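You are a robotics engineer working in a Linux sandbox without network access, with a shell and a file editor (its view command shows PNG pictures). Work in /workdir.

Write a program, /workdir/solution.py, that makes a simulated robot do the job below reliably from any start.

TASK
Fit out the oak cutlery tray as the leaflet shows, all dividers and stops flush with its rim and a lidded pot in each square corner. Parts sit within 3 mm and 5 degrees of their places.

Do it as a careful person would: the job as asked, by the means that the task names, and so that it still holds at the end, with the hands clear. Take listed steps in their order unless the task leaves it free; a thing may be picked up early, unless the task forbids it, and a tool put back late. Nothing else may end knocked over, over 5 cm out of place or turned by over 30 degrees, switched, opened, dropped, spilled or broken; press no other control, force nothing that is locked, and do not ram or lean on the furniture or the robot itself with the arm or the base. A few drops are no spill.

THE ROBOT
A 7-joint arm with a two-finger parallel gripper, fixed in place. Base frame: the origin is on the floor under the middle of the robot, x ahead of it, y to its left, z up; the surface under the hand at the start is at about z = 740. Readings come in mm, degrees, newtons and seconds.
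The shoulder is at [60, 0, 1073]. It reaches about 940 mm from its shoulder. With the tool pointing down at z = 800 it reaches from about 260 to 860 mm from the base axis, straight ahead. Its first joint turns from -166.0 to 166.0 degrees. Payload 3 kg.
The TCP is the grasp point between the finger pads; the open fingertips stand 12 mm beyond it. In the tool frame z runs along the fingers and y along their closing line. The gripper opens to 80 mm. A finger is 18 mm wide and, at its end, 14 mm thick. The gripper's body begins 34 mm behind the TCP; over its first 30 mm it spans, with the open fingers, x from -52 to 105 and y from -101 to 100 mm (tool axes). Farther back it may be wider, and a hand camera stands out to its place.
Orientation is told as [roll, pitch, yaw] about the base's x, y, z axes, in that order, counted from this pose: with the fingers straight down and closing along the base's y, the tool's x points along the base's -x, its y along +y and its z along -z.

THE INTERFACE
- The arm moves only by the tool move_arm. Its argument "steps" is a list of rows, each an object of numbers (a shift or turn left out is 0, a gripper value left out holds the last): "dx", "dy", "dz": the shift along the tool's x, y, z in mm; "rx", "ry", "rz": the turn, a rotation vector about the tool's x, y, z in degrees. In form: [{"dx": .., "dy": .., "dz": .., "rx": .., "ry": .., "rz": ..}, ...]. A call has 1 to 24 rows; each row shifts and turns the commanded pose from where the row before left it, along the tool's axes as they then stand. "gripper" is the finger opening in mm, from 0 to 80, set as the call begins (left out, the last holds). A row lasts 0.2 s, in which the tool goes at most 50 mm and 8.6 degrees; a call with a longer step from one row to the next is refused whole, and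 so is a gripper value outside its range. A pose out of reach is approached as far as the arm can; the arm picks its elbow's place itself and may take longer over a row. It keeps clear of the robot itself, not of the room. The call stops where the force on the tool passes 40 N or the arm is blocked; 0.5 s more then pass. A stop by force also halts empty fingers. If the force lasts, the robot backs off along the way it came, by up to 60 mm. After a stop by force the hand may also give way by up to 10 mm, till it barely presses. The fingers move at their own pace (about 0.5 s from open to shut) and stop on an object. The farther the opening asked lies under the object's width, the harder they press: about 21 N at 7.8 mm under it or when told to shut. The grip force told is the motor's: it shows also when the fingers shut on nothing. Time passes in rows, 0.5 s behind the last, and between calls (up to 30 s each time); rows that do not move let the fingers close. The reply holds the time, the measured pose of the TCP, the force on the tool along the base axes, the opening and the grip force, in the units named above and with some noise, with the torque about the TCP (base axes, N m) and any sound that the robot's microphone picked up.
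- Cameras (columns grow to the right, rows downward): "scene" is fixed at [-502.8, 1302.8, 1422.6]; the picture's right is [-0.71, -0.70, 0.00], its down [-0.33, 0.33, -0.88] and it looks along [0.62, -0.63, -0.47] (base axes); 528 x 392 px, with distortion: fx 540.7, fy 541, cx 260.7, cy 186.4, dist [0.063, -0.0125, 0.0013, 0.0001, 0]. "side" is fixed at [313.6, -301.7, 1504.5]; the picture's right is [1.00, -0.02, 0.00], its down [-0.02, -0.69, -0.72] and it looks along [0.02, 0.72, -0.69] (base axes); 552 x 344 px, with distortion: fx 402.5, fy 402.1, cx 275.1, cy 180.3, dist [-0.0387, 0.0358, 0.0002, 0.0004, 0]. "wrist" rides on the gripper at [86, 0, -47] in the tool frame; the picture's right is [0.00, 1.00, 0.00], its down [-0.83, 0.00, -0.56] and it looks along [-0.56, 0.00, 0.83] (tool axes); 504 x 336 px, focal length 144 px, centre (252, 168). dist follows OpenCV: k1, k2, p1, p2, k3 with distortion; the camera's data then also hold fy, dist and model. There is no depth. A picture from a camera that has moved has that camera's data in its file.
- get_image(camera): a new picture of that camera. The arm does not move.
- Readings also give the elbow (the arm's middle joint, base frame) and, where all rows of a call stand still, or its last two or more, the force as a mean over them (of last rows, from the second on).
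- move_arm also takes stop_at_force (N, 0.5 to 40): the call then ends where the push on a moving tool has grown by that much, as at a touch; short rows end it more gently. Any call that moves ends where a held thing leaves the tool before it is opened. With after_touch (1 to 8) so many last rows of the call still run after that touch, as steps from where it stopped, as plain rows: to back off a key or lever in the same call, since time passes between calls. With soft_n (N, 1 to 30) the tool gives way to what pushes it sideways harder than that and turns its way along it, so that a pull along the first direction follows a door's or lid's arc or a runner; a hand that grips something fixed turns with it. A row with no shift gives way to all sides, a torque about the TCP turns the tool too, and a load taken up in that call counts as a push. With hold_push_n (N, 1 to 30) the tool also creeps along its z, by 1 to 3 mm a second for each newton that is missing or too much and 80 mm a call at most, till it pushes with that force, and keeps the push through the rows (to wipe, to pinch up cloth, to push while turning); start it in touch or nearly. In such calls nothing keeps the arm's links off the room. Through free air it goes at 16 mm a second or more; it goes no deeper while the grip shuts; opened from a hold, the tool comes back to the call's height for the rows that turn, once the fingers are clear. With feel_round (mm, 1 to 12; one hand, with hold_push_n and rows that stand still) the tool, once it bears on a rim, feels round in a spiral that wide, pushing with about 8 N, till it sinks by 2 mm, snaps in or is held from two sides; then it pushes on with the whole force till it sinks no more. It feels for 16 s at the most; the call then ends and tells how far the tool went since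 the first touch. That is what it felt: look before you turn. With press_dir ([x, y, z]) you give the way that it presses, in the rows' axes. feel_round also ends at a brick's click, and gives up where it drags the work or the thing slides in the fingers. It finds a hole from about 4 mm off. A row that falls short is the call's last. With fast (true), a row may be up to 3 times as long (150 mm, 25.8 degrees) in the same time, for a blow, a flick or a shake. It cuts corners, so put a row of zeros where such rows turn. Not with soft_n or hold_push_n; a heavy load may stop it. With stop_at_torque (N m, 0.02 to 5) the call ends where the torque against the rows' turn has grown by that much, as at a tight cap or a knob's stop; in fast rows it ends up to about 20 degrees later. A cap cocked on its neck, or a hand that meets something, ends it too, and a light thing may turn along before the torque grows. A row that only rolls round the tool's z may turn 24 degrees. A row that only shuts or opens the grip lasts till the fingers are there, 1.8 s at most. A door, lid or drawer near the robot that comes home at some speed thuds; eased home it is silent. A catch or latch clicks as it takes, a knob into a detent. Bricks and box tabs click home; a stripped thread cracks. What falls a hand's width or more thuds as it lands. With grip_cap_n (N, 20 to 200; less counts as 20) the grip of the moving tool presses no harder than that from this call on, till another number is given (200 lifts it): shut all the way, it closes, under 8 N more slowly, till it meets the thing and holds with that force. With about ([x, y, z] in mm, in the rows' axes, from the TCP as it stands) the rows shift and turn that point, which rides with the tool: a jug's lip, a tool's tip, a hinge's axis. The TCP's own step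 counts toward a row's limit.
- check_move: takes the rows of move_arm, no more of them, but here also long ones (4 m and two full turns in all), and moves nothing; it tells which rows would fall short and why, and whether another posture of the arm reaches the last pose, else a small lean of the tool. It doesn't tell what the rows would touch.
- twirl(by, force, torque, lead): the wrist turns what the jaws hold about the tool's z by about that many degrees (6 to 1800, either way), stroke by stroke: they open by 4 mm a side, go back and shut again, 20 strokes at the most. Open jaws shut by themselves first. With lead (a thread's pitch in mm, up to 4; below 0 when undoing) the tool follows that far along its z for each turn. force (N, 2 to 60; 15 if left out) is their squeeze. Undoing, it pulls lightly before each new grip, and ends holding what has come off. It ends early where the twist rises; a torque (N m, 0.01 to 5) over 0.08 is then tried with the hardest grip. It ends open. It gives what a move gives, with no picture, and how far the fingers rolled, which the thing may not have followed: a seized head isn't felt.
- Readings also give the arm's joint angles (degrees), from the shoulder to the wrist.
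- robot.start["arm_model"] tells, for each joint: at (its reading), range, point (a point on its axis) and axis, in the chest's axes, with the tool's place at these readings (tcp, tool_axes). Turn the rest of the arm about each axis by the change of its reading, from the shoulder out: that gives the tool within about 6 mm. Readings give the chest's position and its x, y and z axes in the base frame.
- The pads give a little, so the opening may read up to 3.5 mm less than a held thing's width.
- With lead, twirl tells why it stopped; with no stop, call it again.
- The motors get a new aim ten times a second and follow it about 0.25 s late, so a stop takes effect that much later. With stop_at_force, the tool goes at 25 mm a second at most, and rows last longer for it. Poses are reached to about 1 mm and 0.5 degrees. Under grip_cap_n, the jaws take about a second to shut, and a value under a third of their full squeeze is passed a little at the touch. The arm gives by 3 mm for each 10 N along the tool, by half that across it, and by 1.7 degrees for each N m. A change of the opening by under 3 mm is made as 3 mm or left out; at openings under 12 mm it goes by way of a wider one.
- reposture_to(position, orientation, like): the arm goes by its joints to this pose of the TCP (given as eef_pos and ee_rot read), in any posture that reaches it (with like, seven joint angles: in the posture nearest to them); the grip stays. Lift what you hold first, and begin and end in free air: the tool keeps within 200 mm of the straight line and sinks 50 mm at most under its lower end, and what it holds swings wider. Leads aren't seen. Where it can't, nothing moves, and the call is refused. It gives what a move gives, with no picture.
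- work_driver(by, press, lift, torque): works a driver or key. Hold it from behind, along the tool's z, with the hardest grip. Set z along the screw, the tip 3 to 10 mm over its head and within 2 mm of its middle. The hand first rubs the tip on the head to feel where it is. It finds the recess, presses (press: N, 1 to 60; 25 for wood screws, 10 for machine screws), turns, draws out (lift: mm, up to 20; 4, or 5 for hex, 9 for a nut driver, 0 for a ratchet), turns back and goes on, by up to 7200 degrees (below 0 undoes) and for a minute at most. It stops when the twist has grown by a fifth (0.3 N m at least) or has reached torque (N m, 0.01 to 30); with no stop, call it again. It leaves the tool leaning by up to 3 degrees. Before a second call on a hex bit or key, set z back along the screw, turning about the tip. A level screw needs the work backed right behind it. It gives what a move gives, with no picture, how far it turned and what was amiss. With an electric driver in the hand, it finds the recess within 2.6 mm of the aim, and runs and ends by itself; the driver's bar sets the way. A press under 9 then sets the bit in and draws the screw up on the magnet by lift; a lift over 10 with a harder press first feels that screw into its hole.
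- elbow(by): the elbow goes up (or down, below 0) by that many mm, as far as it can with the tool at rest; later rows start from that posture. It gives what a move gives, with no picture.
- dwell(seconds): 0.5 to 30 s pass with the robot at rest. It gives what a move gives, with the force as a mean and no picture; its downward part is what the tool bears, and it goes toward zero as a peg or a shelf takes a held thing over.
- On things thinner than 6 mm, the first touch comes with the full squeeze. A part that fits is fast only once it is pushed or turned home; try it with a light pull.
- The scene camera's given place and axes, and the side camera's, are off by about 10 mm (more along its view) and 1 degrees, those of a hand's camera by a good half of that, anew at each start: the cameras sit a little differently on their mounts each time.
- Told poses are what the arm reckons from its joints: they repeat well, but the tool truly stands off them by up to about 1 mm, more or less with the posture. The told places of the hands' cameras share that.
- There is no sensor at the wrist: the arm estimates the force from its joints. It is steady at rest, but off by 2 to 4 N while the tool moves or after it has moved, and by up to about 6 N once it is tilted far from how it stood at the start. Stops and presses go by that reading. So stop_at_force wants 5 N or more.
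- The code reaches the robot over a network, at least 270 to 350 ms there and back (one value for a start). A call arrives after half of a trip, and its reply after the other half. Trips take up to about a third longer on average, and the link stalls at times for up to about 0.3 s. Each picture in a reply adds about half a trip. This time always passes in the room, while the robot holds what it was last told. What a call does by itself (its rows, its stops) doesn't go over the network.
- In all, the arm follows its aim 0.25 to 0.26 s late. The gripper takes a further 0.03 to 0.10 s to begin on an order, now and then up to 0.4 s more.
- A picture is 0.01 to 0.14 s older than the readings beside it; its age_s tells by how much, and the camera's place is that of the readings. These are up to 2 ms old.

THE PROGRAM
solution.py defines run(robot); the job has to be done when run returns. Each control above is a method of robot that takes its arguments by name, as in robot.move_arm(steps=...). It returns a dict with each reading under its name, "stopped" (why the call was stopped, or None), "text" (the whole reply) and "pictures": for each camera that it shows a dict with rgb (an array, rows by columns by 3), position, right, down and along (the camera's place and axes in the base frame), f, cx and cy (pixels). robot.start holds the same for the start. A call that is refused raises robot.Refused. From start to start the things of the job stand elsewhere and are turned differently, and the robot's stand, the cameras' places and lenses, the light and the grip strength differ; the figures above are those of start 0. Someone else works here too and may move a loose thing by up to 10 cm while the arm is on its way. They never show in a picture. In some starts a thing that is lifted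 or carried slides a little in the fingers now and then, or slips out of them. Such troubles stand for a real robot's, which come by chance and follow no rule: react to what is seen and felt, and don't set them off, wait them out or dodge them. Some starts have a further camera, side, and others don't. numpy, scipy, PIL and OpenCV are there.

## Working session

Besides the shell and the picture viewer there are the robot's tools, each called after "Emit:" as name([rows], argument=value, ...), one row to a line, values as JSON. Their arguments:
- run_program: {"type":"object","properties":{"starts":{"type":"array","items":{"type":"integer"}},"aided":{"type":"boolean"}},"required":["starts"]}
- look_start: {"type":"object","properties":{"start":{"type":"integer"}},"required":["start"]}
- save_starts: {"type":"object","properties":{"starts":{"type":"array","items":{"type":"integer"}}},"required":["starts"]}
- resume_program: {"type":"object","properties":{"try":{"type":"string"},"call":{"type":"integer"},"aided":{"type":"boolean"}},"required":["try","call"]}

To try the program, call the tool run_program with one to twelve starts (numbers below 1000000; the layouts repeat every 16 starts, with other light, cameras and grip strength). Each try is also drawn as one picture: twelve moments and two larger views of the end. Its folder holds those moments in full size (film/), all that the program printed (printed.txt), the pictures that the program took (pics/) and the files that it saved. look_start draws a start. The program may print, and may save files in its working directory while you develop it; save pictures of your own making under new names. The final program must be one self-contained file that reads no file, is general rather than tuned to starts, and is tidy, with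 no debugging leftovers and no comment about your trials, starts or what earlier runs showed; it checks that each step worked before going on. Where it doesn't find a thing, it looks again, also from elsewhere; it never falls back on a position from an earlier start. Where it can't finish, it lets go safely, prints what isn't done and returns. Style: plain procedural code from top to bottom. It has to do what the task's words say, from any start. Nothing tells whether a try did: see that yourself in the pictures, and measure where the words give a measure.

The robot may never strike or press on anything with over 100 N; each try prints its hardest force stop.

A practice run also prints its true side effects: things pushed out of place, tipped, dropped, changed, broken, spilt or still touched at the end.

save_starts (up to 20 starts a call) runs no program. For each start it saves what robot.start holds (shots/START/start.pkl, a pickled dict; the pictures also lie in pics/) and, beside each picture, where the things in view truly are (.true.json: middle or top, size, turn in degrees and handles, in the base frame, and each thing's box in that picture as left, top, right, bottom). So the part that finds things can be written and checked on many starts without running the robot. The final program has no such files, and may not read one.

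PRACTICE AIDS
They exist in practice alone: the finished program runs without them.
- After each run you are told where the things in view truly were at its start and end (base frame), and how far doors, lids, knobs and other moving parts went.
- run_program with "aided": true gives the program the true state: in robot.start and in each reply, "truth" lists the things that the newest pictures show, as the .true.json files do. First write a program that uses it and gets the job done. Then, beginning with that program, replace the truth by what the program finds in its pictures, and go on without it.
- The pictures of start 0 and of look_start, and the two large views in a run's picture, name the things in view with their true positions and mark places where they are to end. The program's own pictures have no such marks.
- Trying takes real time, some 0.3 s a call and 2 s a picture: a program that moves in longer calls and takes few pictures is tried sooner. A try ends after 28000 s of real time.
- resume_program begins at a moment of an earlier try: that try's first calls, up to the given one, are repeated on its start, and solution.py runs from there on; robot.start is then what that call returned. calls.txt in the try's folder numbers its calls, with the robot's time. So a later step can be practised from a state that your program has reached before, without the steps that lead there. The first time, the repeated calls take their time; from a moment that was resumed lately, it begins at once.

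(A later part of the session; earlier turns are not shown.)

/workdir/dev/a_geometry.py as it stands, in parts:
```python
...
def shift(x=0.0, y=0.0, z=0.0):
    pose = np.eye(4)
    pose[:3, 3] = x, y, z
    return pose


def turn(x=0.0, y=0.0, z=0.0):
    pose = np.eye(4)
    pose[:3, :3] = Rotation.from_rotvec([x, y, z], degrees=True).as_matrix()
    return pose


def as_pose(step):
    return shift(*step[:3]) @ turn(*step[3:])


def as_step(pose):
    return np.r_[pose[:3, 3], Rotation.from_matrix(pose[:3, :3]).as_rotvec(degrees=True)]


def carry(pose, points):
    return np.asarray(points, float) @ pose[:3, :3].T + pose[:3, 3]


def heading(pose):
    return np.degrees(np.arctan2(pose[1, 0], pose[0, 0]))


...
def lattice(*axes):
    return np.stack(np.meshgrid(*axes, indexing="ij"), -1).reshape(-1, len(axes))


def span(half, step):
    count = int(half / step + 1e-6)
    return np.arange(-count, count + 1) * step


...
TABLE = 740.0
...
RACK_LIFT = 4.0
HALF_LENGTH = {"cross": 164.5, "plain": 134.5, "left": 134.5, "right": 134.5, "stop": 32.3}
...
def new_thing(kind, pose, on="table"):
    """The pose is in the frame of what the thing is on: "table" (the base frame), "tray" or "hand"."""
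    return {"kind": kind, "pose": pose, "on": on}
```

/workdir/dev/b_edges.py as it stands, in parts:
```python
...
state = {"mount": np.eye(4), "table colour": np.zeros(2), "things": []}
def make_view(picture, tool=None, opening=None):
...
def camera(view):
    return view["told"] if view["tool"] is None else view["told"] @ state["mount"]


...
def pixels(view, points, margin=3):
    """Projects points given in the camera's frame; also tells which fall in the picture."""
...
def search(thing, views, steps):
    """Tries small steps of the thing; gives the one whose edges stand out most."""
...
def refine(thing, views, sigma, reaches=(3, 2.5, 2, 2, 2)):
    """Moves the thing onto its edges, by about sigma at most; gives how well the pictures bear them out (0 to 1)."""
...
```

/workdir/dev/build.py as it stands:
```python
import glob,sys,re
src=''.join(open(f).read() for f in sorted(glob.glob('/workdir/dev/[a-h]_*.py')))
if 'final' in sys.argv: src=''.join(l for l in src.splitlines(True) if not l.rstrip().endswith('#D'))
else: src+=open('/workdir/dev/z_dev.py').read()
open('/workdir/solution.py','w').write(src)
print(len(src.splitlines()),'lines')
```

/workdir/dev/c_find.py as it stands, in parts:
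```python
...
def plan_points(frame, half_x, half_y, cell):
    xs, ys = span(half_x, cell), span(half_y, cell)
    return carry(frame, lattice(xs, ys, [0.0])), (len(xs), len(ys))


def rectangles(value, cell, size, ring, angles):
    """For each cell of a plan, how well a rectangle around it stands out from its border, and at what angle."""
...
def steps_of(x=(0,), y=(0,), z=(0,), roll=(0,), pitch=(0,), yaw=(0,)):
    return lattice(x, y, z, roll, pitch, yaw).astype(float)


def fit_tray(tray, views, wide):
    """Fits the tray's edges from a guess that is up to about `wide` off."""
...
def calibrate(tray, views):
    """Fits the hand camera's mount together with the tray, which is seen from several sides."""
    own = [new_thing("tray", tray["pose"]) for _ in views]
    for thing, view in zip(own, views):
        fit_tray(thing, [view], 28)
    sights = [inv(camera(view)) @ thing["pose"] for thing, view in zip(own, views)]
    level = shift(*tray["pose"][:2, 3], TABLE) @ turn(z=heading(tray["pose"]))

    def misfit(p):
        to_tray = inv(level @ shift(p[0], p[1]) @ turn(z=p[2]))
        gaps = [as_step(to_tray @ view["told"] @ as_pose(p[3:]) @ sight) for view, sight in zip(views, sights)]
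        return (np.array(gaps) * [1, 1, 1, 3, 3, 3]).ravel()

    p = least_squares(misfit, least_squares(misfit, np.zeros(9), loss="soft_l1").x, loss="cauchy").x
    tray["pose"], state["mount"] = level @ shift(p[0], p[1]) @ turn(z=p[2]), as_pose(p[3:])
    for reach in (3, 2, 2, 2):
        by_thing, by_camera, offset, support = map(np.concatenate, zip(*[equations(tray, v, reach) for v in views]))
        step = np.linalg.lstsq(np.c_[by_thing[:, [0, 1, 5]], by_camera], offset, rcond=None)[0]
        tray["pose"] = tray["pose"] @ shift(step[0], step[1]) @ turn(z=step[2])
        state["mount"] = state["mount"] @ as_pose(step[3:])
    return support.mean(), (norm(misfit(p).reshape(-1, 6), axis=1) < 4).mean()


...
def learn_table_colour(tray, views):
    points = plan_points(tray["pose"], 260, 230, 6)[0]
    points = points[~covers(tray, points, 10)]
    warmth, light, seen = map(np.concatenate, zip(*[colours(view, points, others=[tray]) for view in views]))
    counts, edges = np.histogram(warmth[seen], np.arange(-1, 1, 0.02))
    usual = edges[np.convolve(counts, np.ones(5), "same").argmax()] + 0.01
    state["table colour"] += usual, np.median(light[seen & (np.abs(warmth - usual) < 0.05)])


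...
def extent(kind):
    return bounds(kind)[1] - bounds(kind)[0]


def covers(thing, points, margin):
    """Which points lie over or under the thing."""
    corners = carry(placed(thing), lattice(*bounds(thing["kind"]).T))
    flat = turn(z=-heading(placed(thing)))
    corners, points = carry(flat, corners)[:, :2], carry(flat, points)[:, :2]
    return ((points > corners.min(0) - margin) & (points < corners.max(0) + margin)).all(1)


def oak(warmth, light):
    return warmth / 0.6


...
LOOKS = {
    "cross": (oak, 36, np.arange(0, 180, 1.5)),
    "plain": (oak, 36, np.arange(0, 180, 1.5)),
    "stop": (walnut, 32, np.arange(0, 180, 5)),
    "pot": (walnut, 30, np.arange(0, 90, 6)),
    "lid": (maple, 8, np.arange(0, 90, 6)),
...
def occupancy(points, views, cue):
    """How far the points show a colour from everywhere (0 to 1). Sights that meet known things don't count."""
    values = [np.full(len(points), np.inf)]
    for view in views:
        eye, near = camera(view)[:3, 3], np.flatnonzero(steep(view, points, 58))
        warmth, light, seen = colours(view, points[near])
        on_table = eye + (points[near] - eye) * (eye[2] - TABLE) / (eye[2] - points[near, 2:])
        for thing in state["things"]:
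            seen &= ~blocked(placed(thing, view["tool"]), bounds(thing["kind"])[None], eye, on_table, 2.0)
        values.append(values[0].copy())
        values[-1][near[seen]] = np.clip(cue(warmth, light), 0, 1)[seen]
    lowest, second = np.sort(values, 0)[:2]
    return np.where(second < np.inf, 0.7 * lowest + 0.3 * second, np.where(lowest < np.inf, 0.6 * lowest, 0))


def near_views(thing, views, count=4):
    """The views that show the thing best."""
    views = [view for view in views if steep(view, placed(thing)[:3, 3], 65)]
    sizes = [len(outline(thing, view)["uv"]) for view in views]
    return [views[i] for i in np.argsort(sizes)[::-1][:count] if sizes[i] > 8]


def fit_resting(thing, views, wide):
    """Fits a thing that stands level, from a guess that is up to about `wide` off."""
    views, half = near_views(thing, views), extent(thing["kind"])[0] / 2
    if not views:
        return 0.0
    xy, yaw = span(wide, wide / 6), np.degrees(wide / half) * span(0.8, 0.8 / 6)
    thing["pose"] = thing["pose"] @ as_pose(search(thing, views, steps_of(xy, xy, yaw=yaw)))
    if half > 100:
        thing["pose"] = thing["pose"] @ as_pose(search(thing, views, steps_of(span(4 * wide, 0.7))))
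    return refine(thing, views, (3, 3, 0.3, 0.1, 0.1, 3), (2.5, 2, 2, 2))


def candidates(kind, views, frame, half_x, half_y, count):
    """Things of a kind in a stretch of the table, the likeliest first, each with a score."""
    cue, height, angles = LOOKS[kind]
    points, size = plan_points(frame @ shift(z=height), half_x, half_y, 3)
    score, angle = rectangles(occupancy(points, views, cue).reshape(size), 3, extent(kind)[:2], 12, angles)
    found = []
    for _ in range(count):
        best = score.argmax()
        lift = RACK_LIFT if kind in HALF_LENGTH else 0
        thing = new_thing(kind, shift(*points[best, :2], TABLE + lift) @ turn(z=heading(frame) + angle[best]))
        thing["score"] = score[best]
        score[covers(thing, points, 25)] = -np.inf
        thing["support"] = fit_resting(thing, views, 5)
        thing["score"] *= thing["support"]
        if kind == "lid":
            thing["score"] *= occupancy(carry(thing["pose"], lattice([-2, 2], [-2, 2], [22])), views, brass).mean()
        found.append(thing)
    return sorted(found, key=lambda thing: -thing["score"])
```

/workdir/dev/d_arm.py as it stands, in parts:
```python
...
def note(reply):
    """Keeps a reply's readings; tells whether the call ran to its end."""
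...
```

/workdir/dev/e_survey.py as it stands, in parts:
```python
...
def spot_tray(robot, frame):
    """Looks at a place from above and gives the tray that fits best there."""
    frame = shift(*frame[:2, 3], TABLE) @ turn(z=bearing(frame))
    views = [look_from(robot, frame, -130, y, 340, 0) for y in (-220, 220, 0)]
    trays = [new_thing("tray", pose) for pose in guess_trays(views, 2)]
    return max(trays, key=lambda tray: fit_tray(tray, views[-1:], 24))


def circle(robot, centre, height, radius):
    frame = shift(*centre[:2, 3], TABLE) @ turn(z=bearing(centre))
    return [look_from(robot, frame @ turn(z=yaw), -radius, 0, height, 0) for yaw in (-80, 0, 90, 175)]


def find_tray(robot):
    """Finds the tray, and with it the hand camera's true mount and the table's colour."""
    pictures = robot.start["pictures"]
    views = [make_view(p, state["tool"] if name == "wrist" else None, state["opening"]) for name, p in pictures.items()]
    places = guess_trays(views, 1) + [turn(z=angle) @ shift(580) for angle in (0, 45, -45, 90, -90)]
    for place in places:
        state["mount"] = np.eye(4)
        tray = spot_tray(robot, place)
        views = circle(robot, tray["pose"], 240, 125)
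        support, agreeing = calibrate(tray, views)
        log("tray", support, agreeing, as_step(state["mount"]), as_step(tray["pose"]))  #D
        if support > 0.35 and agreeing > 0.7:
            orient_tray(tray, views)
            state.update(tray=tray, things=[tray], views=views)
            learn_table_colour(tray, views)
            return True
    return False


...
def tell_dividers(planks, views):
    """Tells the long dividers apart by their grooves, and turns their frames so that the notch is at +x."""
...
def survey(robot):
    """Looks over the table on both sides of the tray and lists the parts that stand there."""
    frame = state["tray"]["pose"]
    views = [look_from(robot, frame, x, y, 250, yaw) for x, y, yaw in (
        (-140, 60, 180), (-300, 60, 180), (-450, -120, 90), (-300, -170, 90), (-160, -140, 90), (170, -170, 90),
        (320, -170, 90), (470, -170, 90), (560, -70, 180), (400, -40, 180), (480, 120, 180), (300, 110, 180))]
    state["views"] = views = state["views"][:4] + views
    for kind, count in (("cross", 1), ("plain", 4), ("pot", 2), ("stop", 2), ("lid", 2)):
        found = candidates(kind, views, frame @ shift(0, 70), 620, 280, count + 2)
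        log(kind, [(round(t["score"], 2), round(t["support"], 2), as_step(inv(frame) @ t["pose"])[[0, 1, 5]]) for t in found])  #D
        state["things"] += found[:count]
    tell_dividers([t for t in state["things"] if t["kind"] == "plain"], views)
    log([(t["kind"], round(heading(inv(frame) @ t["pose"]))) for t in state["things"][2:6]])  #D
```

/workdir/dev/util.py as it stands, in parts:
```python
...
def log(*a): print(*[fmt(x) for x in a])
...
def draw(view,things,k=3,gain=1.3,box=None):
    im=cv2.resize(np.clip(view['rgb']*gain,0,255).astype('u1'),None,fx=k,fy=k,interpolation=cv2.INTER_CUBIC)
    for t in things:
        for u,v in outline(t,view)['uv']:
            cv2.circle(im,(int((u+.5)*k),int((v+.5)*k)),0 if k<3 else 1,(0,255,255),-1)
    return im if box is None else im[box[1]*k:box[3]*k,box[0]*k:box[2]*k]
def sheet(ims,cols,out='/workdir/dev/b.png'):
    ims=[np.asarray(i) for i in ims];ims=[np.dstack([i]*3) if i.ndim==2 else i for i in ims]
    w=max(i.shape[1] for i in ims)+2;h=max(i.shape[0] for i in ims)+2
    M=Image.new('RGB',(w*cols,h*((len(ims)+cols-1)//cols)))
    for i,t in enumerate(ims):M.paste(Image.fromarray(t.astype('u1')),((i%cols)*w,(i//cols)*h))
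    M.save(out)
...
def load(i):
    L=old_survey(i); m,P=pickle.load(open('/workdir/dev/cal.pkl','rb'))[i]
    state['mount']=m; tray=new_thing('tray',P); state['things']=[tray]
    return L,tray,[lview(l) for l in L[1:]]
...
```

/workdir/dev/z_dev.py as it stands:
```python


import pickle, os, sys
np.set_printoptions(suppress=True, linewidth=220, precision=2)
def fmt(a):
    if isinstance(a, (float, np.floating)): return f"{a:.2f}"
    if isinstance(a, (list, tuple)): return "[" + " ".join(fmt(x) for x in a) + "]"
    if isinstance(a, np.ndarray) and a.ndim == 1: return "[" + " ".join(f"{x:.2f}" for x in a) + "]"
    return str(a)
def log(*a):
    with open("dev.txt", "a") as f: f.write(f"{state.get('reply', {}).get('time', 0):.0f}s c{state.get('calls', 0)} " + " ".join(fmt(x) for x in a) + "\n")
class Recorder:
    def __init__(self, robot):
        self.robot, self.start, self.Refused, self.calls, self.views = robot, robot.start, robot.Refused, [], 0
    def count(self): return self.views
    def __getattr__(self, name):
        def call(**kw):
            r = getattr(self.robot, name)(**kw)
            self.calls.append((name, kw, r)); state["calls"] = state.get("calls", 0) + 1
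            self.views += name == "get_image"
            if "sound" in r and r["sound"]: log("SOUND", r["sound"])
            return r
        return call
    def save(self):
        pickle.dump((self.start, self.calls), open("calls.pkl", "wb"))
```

```bash
cd /workdir/runs; for s in 4 24 15; do cat 010_start$s/dev.txt; done; ls 010_start4 010_start4/pics | head -20; head -5 010_start4/calls.txt | cut -c1-200
```

```text
0s c0 stopped: None [0.00 0.00 0.00] [471.90 -30.60 985.50]
43s c21 tray 0.61 1.00 [-67.40 18.72 -8.30 0.41 17.82 -25.94] [565.87 -431.64 740.00 0.00 0.00 76.36]
102s c57 cross [[0.04 0.30 [-308.03 158.90 89.88]] [0.04 0.25 [-354.50 216.28 90.47]] [0.04 0.23 [-177.23 156.10 90.10]]]
102s c57 plain [[0.07 0.34 [-354.23 186.99 89.92]] [0.04 0.26 [-177.06 145.51 89.96]] [0.03 0.21 [-275.57 169.20 95.41]] [0.03 0.25 [101.06 -146.81 -0.69]] [0.03 0.25 [-399.74 217.67 90.76]] [0.02 0.20 [-176.45 -22.12 90.28]]]
102s c57 pot [[0.07 0.24 [-596.98 -17.81 -10.33]] [0.06 0.22 [-383.66 120.57 1.20]] [0.06 0.24 [201.33 -117.00 -3.43]] [0.04 0.21 [25.32 327.03 -0.12]]]
102s c57 stop [[0.10 0.30 [-379.25 176.22 90.28]] [0.07 0.22 [-544.11 11.70 -4.55]] [0.07 0.21 [183.68 65.50 90.15]] [0.06 0.17 [-254.60 175.55 88.74]]]
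102s c57 lid [[0.05 0.36 [-392.82 264.27 -0.04]] [0.01 0.32 [-338.80 160.18 -5.76]] [0.01 0.17 [6.43 -155.04 22.31]] [0.00 0.30 [-86.83 280.30 70.84]]]
102s c57 marks [0.00 0.00 0.03 0.02 0.02 0.02]
102s c57 marks [0.00 0.00 0.00 0.02 0.02 0.02]
102s c57 marks [0.00 0.10 0.00 0.04 0.15 0.04]
102s c57 marks [0.10 0.10 0.10 0.00 0.00 0.00]
102s c57 [[right 90] [plain -90] [left -85] [plain -1]]
0s c0 stopped: None [0.00 0.00 0.00] [169.90 484.30 1051.90]
41s c21 tray 0.60 0.75 [27.81 7.36 2.42 -0.96 -7.08 10.13] [323.96 461.96 740.00 0.00 0.00 122.65]
101s c57 cross [[0.07 0.26 [177.33 33.00 90.33]] [0.05 0.26 [-178.37 -31.90 89.75]] [0.02 0.17 [98.32 143.86 179.97]]]
101s c57 plain [[0.06 0.29 [-178.71 0.78 89.29]] [0.04 0.32 [-373.86 -75.27 89.93]] [0.04 0.22 [45.94 144.80 0.22]] [0.03 0.24 [204.06 40.92 89.12]] [0.03 0.22 [144.61 217.03 89.97]] [0.03 0.21 [87.33 237.45 157.29]]]
101s c57 pot [[0.05 0.19 [-337.97 -160.62 -1.88]] [0.05 0.15 [433.72 232.74 61.18]] [0.05 0.18 [-334.51 4.77 3.34]] [0.04 0.17 [-212.35 -11.96 -6.63]]]
101s c57 stop [[0.11 0.27 [-357.47 -100.25 91.39]] [0.09 0.25 [223.41 -45.78 91.12]] [0.07 0.19 [-295.26 -167.92 82.11]] [0.06 0.18 [-358.85 -37.94 89.81]]]
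101s c57 lid [[0.01 0.26 [-113.98 335.50 66.88]] [0.00 0.16 [202.57 216.48 58.99]] [0.00 0.16 [-201.82 -72.54 51.81]] [0.00 0.16 [-406.67 -182.39 -0.20]]]
101s c57 marks [0.00 0.02 0.06 0.01 0.03 0.05]
101s c57 marks [0.01 0.01 0.05 0.00 0.02 0.00]
101s c57 marks [0.00 0.00 0.00 0.00 0.00 0.00]
101s c57 marks [0.00 0.09 0.01 0.00 0.01 0.03]
101s c57 [[right 89] [plain 90] [plain 0] [left 89]]
0s c0 stopped: None [0.00 0.00 0.00] [90.20 410.30 1043.70]
41s c21 tray 0.53 1.00 [2.50 4.95 2.43 -0.45 -0.96 1.17] [323.04 461.80 740.00 0.00 0.00 133.77]
102s c57 cross [[0.15 0.44 [224.69 16.23 90.04]] [0.14 0.36 [-318.63 14.28 89.92]] [0.13 0.37 [-272.10 8.38 89.94]]]
102s c57 plain [[0.20 0.44 [-318.90 -15.94 89.89]] [0.19 0.45 [-272.28 -21.59 89.95]] [0.10 0.48 [-365.02 -15.95 89.91]] [0.08 0.26 [-615.33 49.83 90.61]] [0.04 0.23 [-175.46 -13.88 89.91]] [0.04 0.22 [-11.63 238.38 154.64]]]
102s c57 pot [[0.20 0.42 [470.95 150.59 60.75]] [0.16 0.33 [453.75 58.40 18.66]] [0.08 0.22 [-70.89 228.25 54.33]] [0.06 0.19 [190.69 -79.25 7.60]]]
102s c57 stop [[0.14 0.29 [-279.46 2.80 88.18]] [0.11 0.24 [-280.34 -60.34 91.01]] [0.11 0.23 [-354.46 -51.86 83.68]] [0.10 0.22 [-81.50 205.90 160.47]]]
102s c57 lid [[0.24 0.44 [245.78 261.36 -0.95]] [0.15 0.31 [480.21 -62.91 64.50]] [0.00 0.23 [-206.63 271.31 61.06]] [0.00 0.18 [-66.04 174.47 1.78]]]
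102s c57 marks [0.78 0.78 0.79 0.06 0.07 0.06]
102s c57 marks [0.03 0.03 0.11 0.03 0.06 0.03]
102s c57 marks [0.05 0.09 0.10 0.01 0.02 0.01]
102s c57 marks [0.01 0.01 0.02 0.00 0.06 0.00]
102s c57 [[plain 90] [right 90] [plain 90] [left -89]]
010_start4:
calls.pkl
calls.txt
dev.txt
film
film.png
pics
printed.txt
solution.py

010_start4/pics:
000_scene.json
000_scene.png
000_side.json
000_side.png
000_wrist.json
000_wrist.png
004_wrist.json
004_wrist.png
008_wrist.json
1 4.9 s move_arm
2 6.3 s dwell
3 6.7 s get_image
4 11.0 s move_arm
5 12.3 s dwell
```

```bash
cd /workdir/dev; python3 - <<'E'
s=open('e_survey.py').read()
s=s.replace('''    return max(trays, key=lambda tray: fit_tray(tray, views[-1:], 24))
''','''    return max(trays, key=lambda tray: fit_tray(tray, views[-1:], 24)), views
''').replace("gives the tray that fits best there.","gives the tray that fits best there, and the views.")
s=s.replace('''        tray = spot_tray(robot, place)
        views = circle(robot, tray["pose"], 240, 125)
''','''        tray, views = spot_tray(robot, place)
        views += circle(robot, tray["pose"], 240, 125)
''').replace('''state["views"][:4] + views''','''state["views"][3:7] + views''')
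open('e_survey.py','w').write(s)
s=open('c_find.py').read()
s=s.replace('''        return (np.array(gaps) * [1, 1, 1, 3, 3, 3]).ravel()
''','''        return (np.array(gaps + [p[3:] / 20]) * [1, 1, 1, 3, 3, 3]).ravel()
''').replace("(norm(misfit(p).reshape(-1, 6), axis=1) < 4).mean()","(norm(misfit(p).reshape(-1, 6), axis=1) < 5)[:-1].mean()")
open('c_find.py','w').write(s)
E
cat >> util.py <<'E'
def run_views(run):
    start,calls=pickle.load(open(f'/workdir/runs/{run}/calls.pkl','rb'))
    note(start) if 'aim' in state else (state.update(aim=np.eye(4)),note(start))
    if 'wrist' in start['pictures']: state["camera to tool"]=inv(make_view(start['pictures']['wrist'])['told'])@state['tool']
    V=[];op=80
    for k,(name,kw,r) in enumerate(calls):
        if name=='get_image':
            p=r['pictures'].get('wrist')
            if p is None: V.append(make_view(list(r['pictures'].values())[0])); continue
            v=make_view(p,opening=op); v['tool']=v['told']@state["camera to tool"]; v['n']=len(V); v['call']=k+1; V.append(v)
        elif 'gripper_width' in r: op=r['gripper_width']
    return V
E
cat > t.py <<'E'
from util import *
for run,T in (('010_start4',shift(569,-428,740)@turn(z=-135)),('010_start24',shift(322,463,740)@turn(z=-45)),('010_start15',shift(322,463,740)@turn(z=-45))):
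    V=run_views(run); state.update(mount=np.eye(4),things=[]); state['table colour']=np.zeros(2)
    tray=new_thing('tray',T); fit_tray(tray,V[2:3],24)
    log(calibrate(tray,V[:7]),as_step(state['mount']),as_step(tray['pose']))
sheet([cv2.resize(v['rgb'],None,fx=.6,fy=.6,interpolation=cv2.INTER_AREA) for v in V],5)
E
python3 t.py; python3 build.py
```

```text
[0.66 1.00] [1.36 3.02 -18.65 0.22 0.22 0.00] [569.31 -427.16 740.00 -0.00 -0.00 -134.99]
[0.61 1.00] [2.33 5.12 0.60 -0.88 -0.09 0.01] [322.04 463.11 740.00 0.00 0.00 -45.02]
[0.55 1.00] [-0.02 5.14 2.63 -0.46 -0.29 0.39] [322.90 461.94 740.00 0.00 0.00 -45.22]
773 lines
```

View /workdir/dev/b.png

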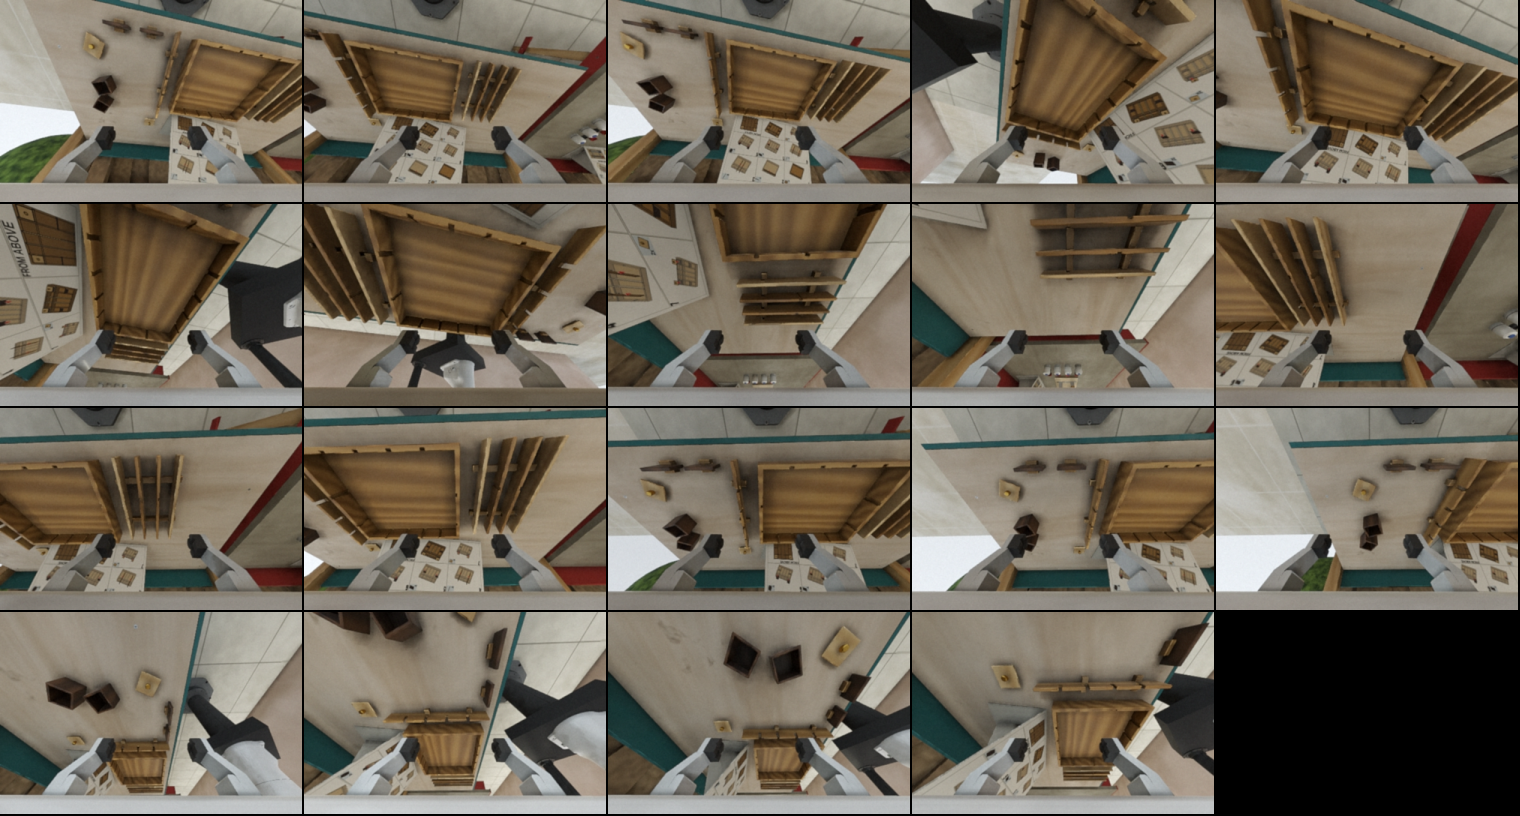

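```bash
cd /workdir/dev; cat > t.py <<'E'
from util import *
for run,T in (('010_start4',shift(569,-428,740)@turn(z=-135)),('010_start24',shift(322,463,740)@turn(z=-45)),('010_start15',shift(322,463,740)@turn(z=-45))):
    V=run_views(run); state.update(mount=np.eye(4),things=[]); state['table colour']=np.zeros(2)
    tray=new_thing('tray',T); fit_tray(tray,V[2:3],24)
    calibrate(tray,V[:7])
    if '15' in run:
      for v in V[:7]+V[11:13]:
        t=new_thing('tray',tray['pose']); s=refine(t,[v],(5,5,5,1,1,1)); log(s,as_step(inv(tray['pose'])@t['pose']))
    state.update(tray=tray,things=[tray]); learn_table_colour(tray,V[:7]); views=V[3:]; frame=tray['pose']
    for kind, count in (("cross", 1), ("plain", 4), ("pot", 2), ("stop", 2), ("lid", 2)):
        found = candidates(kind, views, frame @ shift(0, 70), 620, 280, count + 2)
        log(kind, [(round(t["score"], 2), round(t["support"], 2), *as_step(inv(T) @ t["pose"])[[0, 1]].round().astype(int)) for t in found])
        state["things"] += found[:count]
    tell_dividers([t for t in state["things"] if t["kind"] == "plain"], views)
    log([(t["kind"], round(heading(inv(frame) @ t["pose"]))) for t in state["things"][2:6]]) 
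E
python3 t.py
```

```text
cross [[0.27 0.60 224 16] [0.14 0.48 -273 17] [0.13 0.43 -319 -44]]
plain [[0.23 0.65 -273 -13] [0.19 0.51 -319 -14] [0.15 0.46 -366 -13] [0.12 0.62 -226 -13] [0.05 0.25 114 246] [0.04 0.20 -619 -60]]
pot [[0.38 0.63 303 162] [0.33 0.61 327 60] [0.13 0.22 390 -135] [0.08 0.20 300 -124]]
stop [[0.33 0.62 299 -135] [0.19 0.43 394 -137] [0.09 0.19 -618 -16] [0.08 0.18 -238 9]]
lid [[0.30 0.50 403 -75] [0.26 0.55 463 23] [0.00 0.22 -201 86] [0.00 0.24 -193 -54]]
marks [0.70 0.70 0.87 0.04 0.07 0.04]
marks [0.61 0.61 0.61 0.03 0.05 0.03]
marks [0.27 0.27 0.28 0.03 0.06 0.03]
marks [0.61 0.61 0.64 0.04 0.07 0.07]
[[right 90] [plain 90] [plain 90] [left 90]]
cross [[0.20 0.55 225 16] [0.16 0.44 -272 -20] [0.16 0.47 -318 18]]
plain [[0.25 0.55 -272 -12] [0.23 0.56 -318 -13] [0.11 0.59 -365 -13] [0.06 0.39 -272 -178] [0.06 0.36 -318 -154] [0.04 0.27 -272 148]]
pot [[0.26 0.54 312 -34] [0.11 0.20 430 165] [0.07 0.24 174 244] [0.05 0.18 449 116]]
stop [[0.27 0.64 395 -135] [0.21 0.60 300 -135] [0.14 0.37 -357 12] [0.09 0.22 2 230]]
lid [[0.26 0.53 392 -65] [0.24 0.51 481 -20] [0.04 0.26 11 283] [0.00 0.25 -114 267]]
marks [0.92 0.94 1.19 0.02 0.02 0.02]
marks [0.69 0.98 0.69 0.01 0.02 0.06]
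marks [0.79 0.82 0.79 0.01 0.01 0.02]
marks [0.00 0.00 0.00 0.00 0.00 0.00]
[[right 90] [left 90] [plain 90] [plain 90]]
0.55 [-0.69 -0.10 -0.73 -0.22 0.21 0.08]
0.55 [0.97 0.11 -0.19 0.04 -0.10 -0.02]
0.54 [-0.17 0.22 -0.72 0.09 0.27 0.01]
0.58 [0.05 0.15 -0.18 0.14 -0.43 0.03]
0.57 [0.13 -0.05 -0.18 -0.17 0.11 0.04]
0.58 [-0.04 -0.08 -0.17 -0.19 0.05 0.00]
0.58 [-0.18 0.06 0.03 0.18 -0.25 -0.04]
0.59 [-0.03 -0.72 -0.10 -0.01 -0.24 -0.00]
0.55 [-0.43 0.16 -0.45 0.08 0.31 -0.02]
cross [[0.19 0.50 226 15] [0.15 0.38 -316 18] [0.15 0.41 -270 18]]
plain [[0.21 0.50 -270 -12] [0.21 0.44 -317 -12] [0.10 0.50 -363 -12] [0.07 0.25 -615 60] [0.04 0.19 -24 234] [0.03 0.14 -174 -6]]
pot [[0.27 0.53 472 144] [0.16 0.31 455 50] [0.08 0.24 -72 231] [0.05 0.19 194 -87]]
stop [[0.27 0.55 396 -136] [0.14 0.29 -277 17] [0.14 0.30 -310 -87] [0.09 0.20 -80 207]]
lid [[0.27 0.48 250 256] [0.26 0.45 482 -72] [0.00 0.24 -202 272] [0.00 0.16 -397 -42]]
marks [0.60 0.60 0.84 0.02 0.06 0.02]
marks [0.77 1.07 0.78 0.04 0.06 0.08]
marks [0.61 0.66 0.65 0.01 0.02 0.01]
marks [0.02 0.02 0.03 0.01 0.06 0.01]
[[right 90] [left 90] [plain 90] [plain 91]]
```

```bash
cd /workdir/dev; cat >> util.py <<'E'
def prep(run,T):
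    V=run_views(run); state.update(mount=np.eye(4),things=[]); state['table colour']=np.zeros(2)
    tray=new_thing('tray',T); fit_tray(tray,V[2:3],24)
    calibrate(tray,V[:7]); state.update(tray=tray,things=[tray]); learn_table_colour(tray,V[:7])
    return V,tray
E
cat > t.py <<'E'
from util import *
ims=[]
for run,T in (('010_start24',shift(322,463,740)@turn(z=-45)),('010_start15',shift(322,463,740)@turn(z=-45))):
    V,tray=prep(run,T)
    for cue,z in ((oak,36),(walnut,30)):
        pts,size=plan_points(T@shift(60,50,z),540,260,1.5)
        ims.append(occupancy(pts,V[3:],cue).reshape(size).T[::-1]*255)
sheet(ims,2)
E
python3 t.py
```

```text
(no output)
```

View /workdir/dev/b.png

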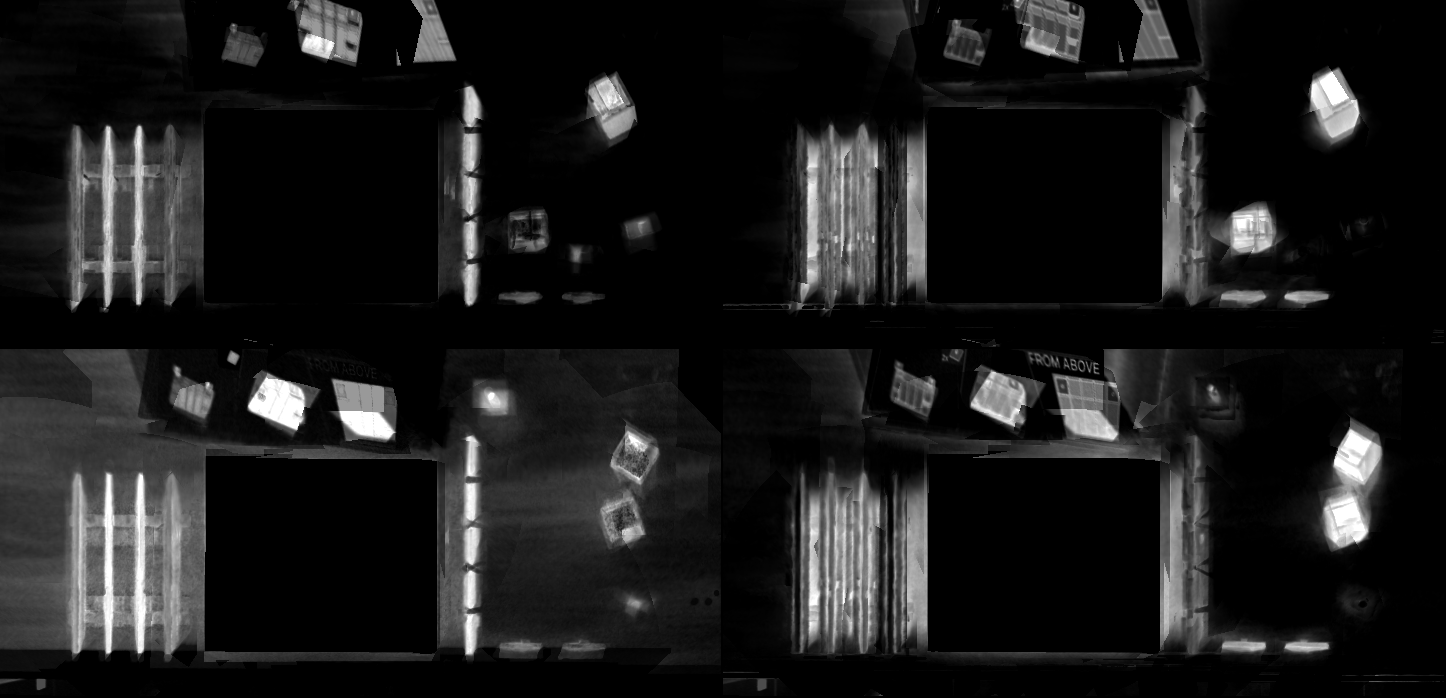

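```bash
cd /workdir/dev; python3 - <<'E'
s=open('c_find.py').read()
s=s.replace("points = plan_points(tray[\"pose\"], 260, 230, 6)[0]","points = plan_points(tray[\"pose\"], 560, 170, 8)[0]")
s=s.replace("    return warmth / 0.6\n","    return warmth / 0.45 + np.minimum(light + 0.3, 0) / 1.2\n")
a=s.index("def fit_resting")
s=s[:a]+'''def fit_resting(thing, views, wide):
    """Fits a thing that stands level, from a guess that is up to about `wide` off."""
    views, half = near_views(thing, views), extent(thing["kind"])[0] / 2
    if not views:
        return 0.0
    xy, yaw = span(wide, wide / 8), np.degrees(min(wide / half, 0.25)) * span(0.8, 0.8 / 6)
    thing["pose"] = thing["pose"] @ as_pose(search(thing, views, steps_of(xy, xy, yaw=yaw)))
    if half > 100:
        thing["pose"] = thing["pose"] @ as_pose(search(thing, views, steps_of(span(4 * wide, 0.7))))
    return refine(thing, views, (3, 3, 0.3, 0.1, 0.1, 3), (2.5, 2, 2, 2))


def judge(kind, pose, views):
    """Fits a thing near a guess, and scores its edges and its colour."""
    if kind in HALF_LENGTH:
        guesses, wide = [new_thing(kind, pose @ shift(z=RACK_LIFT))], 5
    else:
        guesses, wide = [new_thing(kind, pose @ turn(z=angle)) for angle in (0, 22, -22, 45)], 12
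    thing = max(guesses, key=lambda guess: fit_resting(guess, views, wide))
    support = fit_resting(thing, views, 3)
    cue, height, _ = LOOKS[kind]
    points = lattice(extent(kind)[0] / 2 * np.array([-0.95, -0.9, -0.85, 0.85, 0.9, 0.95]), [-1, 1], [height])
    colour = occupancy(carry(thing["pose"], points - [0, 0, thing["pose"][2, 3] - TABLE]), views, cue).reshape(2, -1).mean(1).min()
    if kind == "lid":
        colour = min(colour, occupancy(carry(thing["pose"], lattice([-2, 2], [-2, 2], [22])), views, brass).mean())
    thing["dbg"] = support, colour  #D
    thing["score"] = (support - 0.2) * min(1.0, colour / 0.5) ** 2
    return thing


def find_parts(kind, count, views, frame, half_x, half_y):
    """Looks for that many parts of a kind in a stretch of the table; lists those found among the things."""
    cue, height, angles = LOOKS[kind]
    points, size = plan_points(frame @ shift(z=height), half_x, half_y, 3)
    score, angle = rectangles(occupancy(points, views, cue).reshape(size), 3, extent(kind)[:2], 12, angles)
    guesses, found = [], []
    for _ in range(count + 5):
        best = score.argmax()
        pose = shift(*points[best, :2], TABLE) @ turn(z=heading(frame) + angle[best])
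        score[covers(new_thing(kind, pose), points, (extent(kind)[0] / 2, 25))] = -np.inf
        guesses.append(judge(kind, pose, views))
    guesses.sort(key=lambda thing: -thing["score"])
    log(kind, [(t["score"], *t["dbg"], *as_step(inv(state["tray"]["pose"]) @ t["pose"])[:2].round().astype(int)) for t in guesses[:count + 2]])  #D
    for thing in guesses:
        middle = carry(thing["pose"], lattice(span(0.4, 0.1) * extent(kind)[0], [0], [0]))
        if thing["score"] > 0.1 and len(found) < count and not any(covers(t, middle, 4).any() for t in state["things"]):
            state["things"].append(thing)
            found.append(thing)
    return found
'''
open('c_find.py','w').write(s)
s=open('e_survey.py').read()
a=s.index("        found = candidates");b=s.index("    tell_dividers([t")
s=s[:a]+'''        find_parts(kind, count, views, frame @ shift(0, 70), 620, 280)
'''+s[b:]
open('e_survey.py','w').write(s)
E
cat > t.py <<'E'
from util import *
import time
for run,T in (('010_start4',shift(569,-428,740)@turn(z=-135)),('010_start24',shift(322,463,740)@turn(z=-45)),('010_start15',shift(322,463,740)@turn(z=-45))):
    V,tray=prep(run,T); views=V[3:]; t0=time.time(); print(state['table colour'])
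    for kind, count in (("cross", 1), ("plain", 4), ("pot", 2), ("stop", 2), ("lid", 2)):
        find_parts(kind, count, views, tray['pose'] @ shift(0, 70), 620, 280)
    print(len(state['things']),time.time()-t0)
    pickle.dump(state,open(f'/tmp/{run}.pkl','wb'))
E
python3 t.py
```

```text
[0.25 5.01]
cross [[0.40 0.60 0.72 225 16] [0.00 0.45 0.02 -225 -13] [0.00 0.31 0.02 -365 15]]
plain [[0.45 0.65 0.85 -272 -13] [0.42 0.62 0.51 -225 -13] [0.32 0.52 0.90 -318 -13] [0.23 0.43 0.53 -365 -13] [0.00 0.26 0.00 113 247] [0.00 0.22 0.00 -620 -69]]
pot [[0.43 0.63 0.71 304 162] [0.41 0.61 0.66 328 60] [0.10 0.30 0.65 167 279] [0.04 0.25 0.42 400 -146]]
stop [[0.47 0.67 0.97 395 -135] [0.43 0.63 0.99 299 -135] [0.04 0.33 0.27 217 79] [0.02 0.22 0.60 -618 -19]]
lid [[0.29 0.49 0.65 404 -75] [0.20 0.54 0.38 464 24] [0.00 0.27 0.00 -199 84] [0.00 0.26 0.00 -179 -55]]
12 14.383589267730713
[0.29 5.16]
cross [[0.35 0.55 0.86 225 16] [0.01 0.49 0.08 -225 18] [0.00 0.43 0.06 -272 28]]
plain [[0.39 0.59 0.57 -365 -13] [0.36 0.56 0.82 -318 -13] [0.33 0.53 0.83 -272 -12] [0.32 0.61 0.44 -225 -13] [0.00 0.21 0.04 -606 110] [0.00 0.21 0.00 -47 244]]
pot [[0.34 0.54 0.63 312 -34] [0.15 0.35 0.66 435 152] [0.01 0.21 0.88 435 139] [0.00 0.26 0.00 159 242]]
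stop [[0.43 0.63 0.61 395 -135] [0.40 0.60 0.68 300 -135] [0.02 0.23 0.37 0 231] [0.00 0.31 0.00 -232 57]]
lid [[0.34 0.54 0.62 392 -66] [0.32 0.55 0.48 481 -20] [0.00 0.35 0.00 22 283] [0.00 0.34 0.00 -118 258]]
12 14.680409908294678
[0.21 4.95]
cross [[0.30 0.50 0.85 225 16] [0.01 0.21 0.32 -613 13] [0.01 0.45 0.07 -225 17]]
plain [[0.30 0.50 0.57 -365 -13] [0.30 0.50 0.85 -272 -13] [0.29 0.49 0.84 -318 -13] [0.25 0.55 0.42 -225 -13] [0.01 0.25 0.18 -615 64] [0.00 0.21 0.00 -11 228]]
pot [[0.33 0.53 0.94 470 146] [0.30 0.50 0.58 453 55] [0.01 0.21 0.36 193 -86] [0.00 0.21 0.34 67 183]]
stop [[0.33 0.53 0.67 395 -135] [0.03 0.27 0.36 -311 -86] [0.00 0.21 0.41 -617 135] [0.00 0.25 0.07 -84 205]]
lid [[0.29 0.49 0.64 247 257] [0.23 0.45 0.48 481 -70] [0.01 0.32 0.17 -58 272] [0.00 0.25 0.00 -212 264]]
11 14.607825994491577
```

```bash
cd /workdir/dev; python3 - <<'E'
s=open('c_find.py').read()
s=s.replace('''    guesses, found = [], []
''','''    for thing in state["things"]:
        score[covers(thing, points, 22)] = -np.inf
    guesses, found = [], []
''')
open('c_find.py','w').write(s)
E
cat > t.py <<'E'
from util import *
ims=[]
for run,kind,xy in (('010_start24','pot',(436,150.6)),('010_start15','stop',(300,-135))):
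    V=run_views(run); state.update(pickle.load(open(f'/tmp/{run}.pkl','rb'))); views=V[3:]
    state['things']=[t for t in state['things'] if t['kind'] not in (kind,'lid')]
    f=find_parts(kind,2,views,state['tray']['pose']@shift(0,70),620,280)
    t=f[-1]; log(as_step(t['pose']))
    for v in near_views(t,views):
        uv=pixels(v,carry(inv(camera(v)),[t['pose'][:3,3]+[0,0,25]]))[0][0].astype(int).clip(45,[459,291])
        ims.append(draw(v,[t],4,1.5,(uv[0]-45,uv[1]-45,uv[0]+45,uv[1]+45)))
sheet(ims,4)
E
python3 t.py
```

```text
pot [[0.34 0.54 0.63 312 -34] [0.15 0.35 0.66 435 152] [0.01 0.21 0.88 435 139] [0.00 0.26 0.00 159 242]]
[737.09 263.14 739.91 0.06 0.17 -9.20]
stop [[0.34 0.54 0.64 300 -135] [0.33 0.53 0.67 395 -135] [0.07 0.27 0.72 -91 246] [0.05 0.29 0.38 79 179]]
[504.94 86.72 744.34 -0.21 0.08 -44.65]
```

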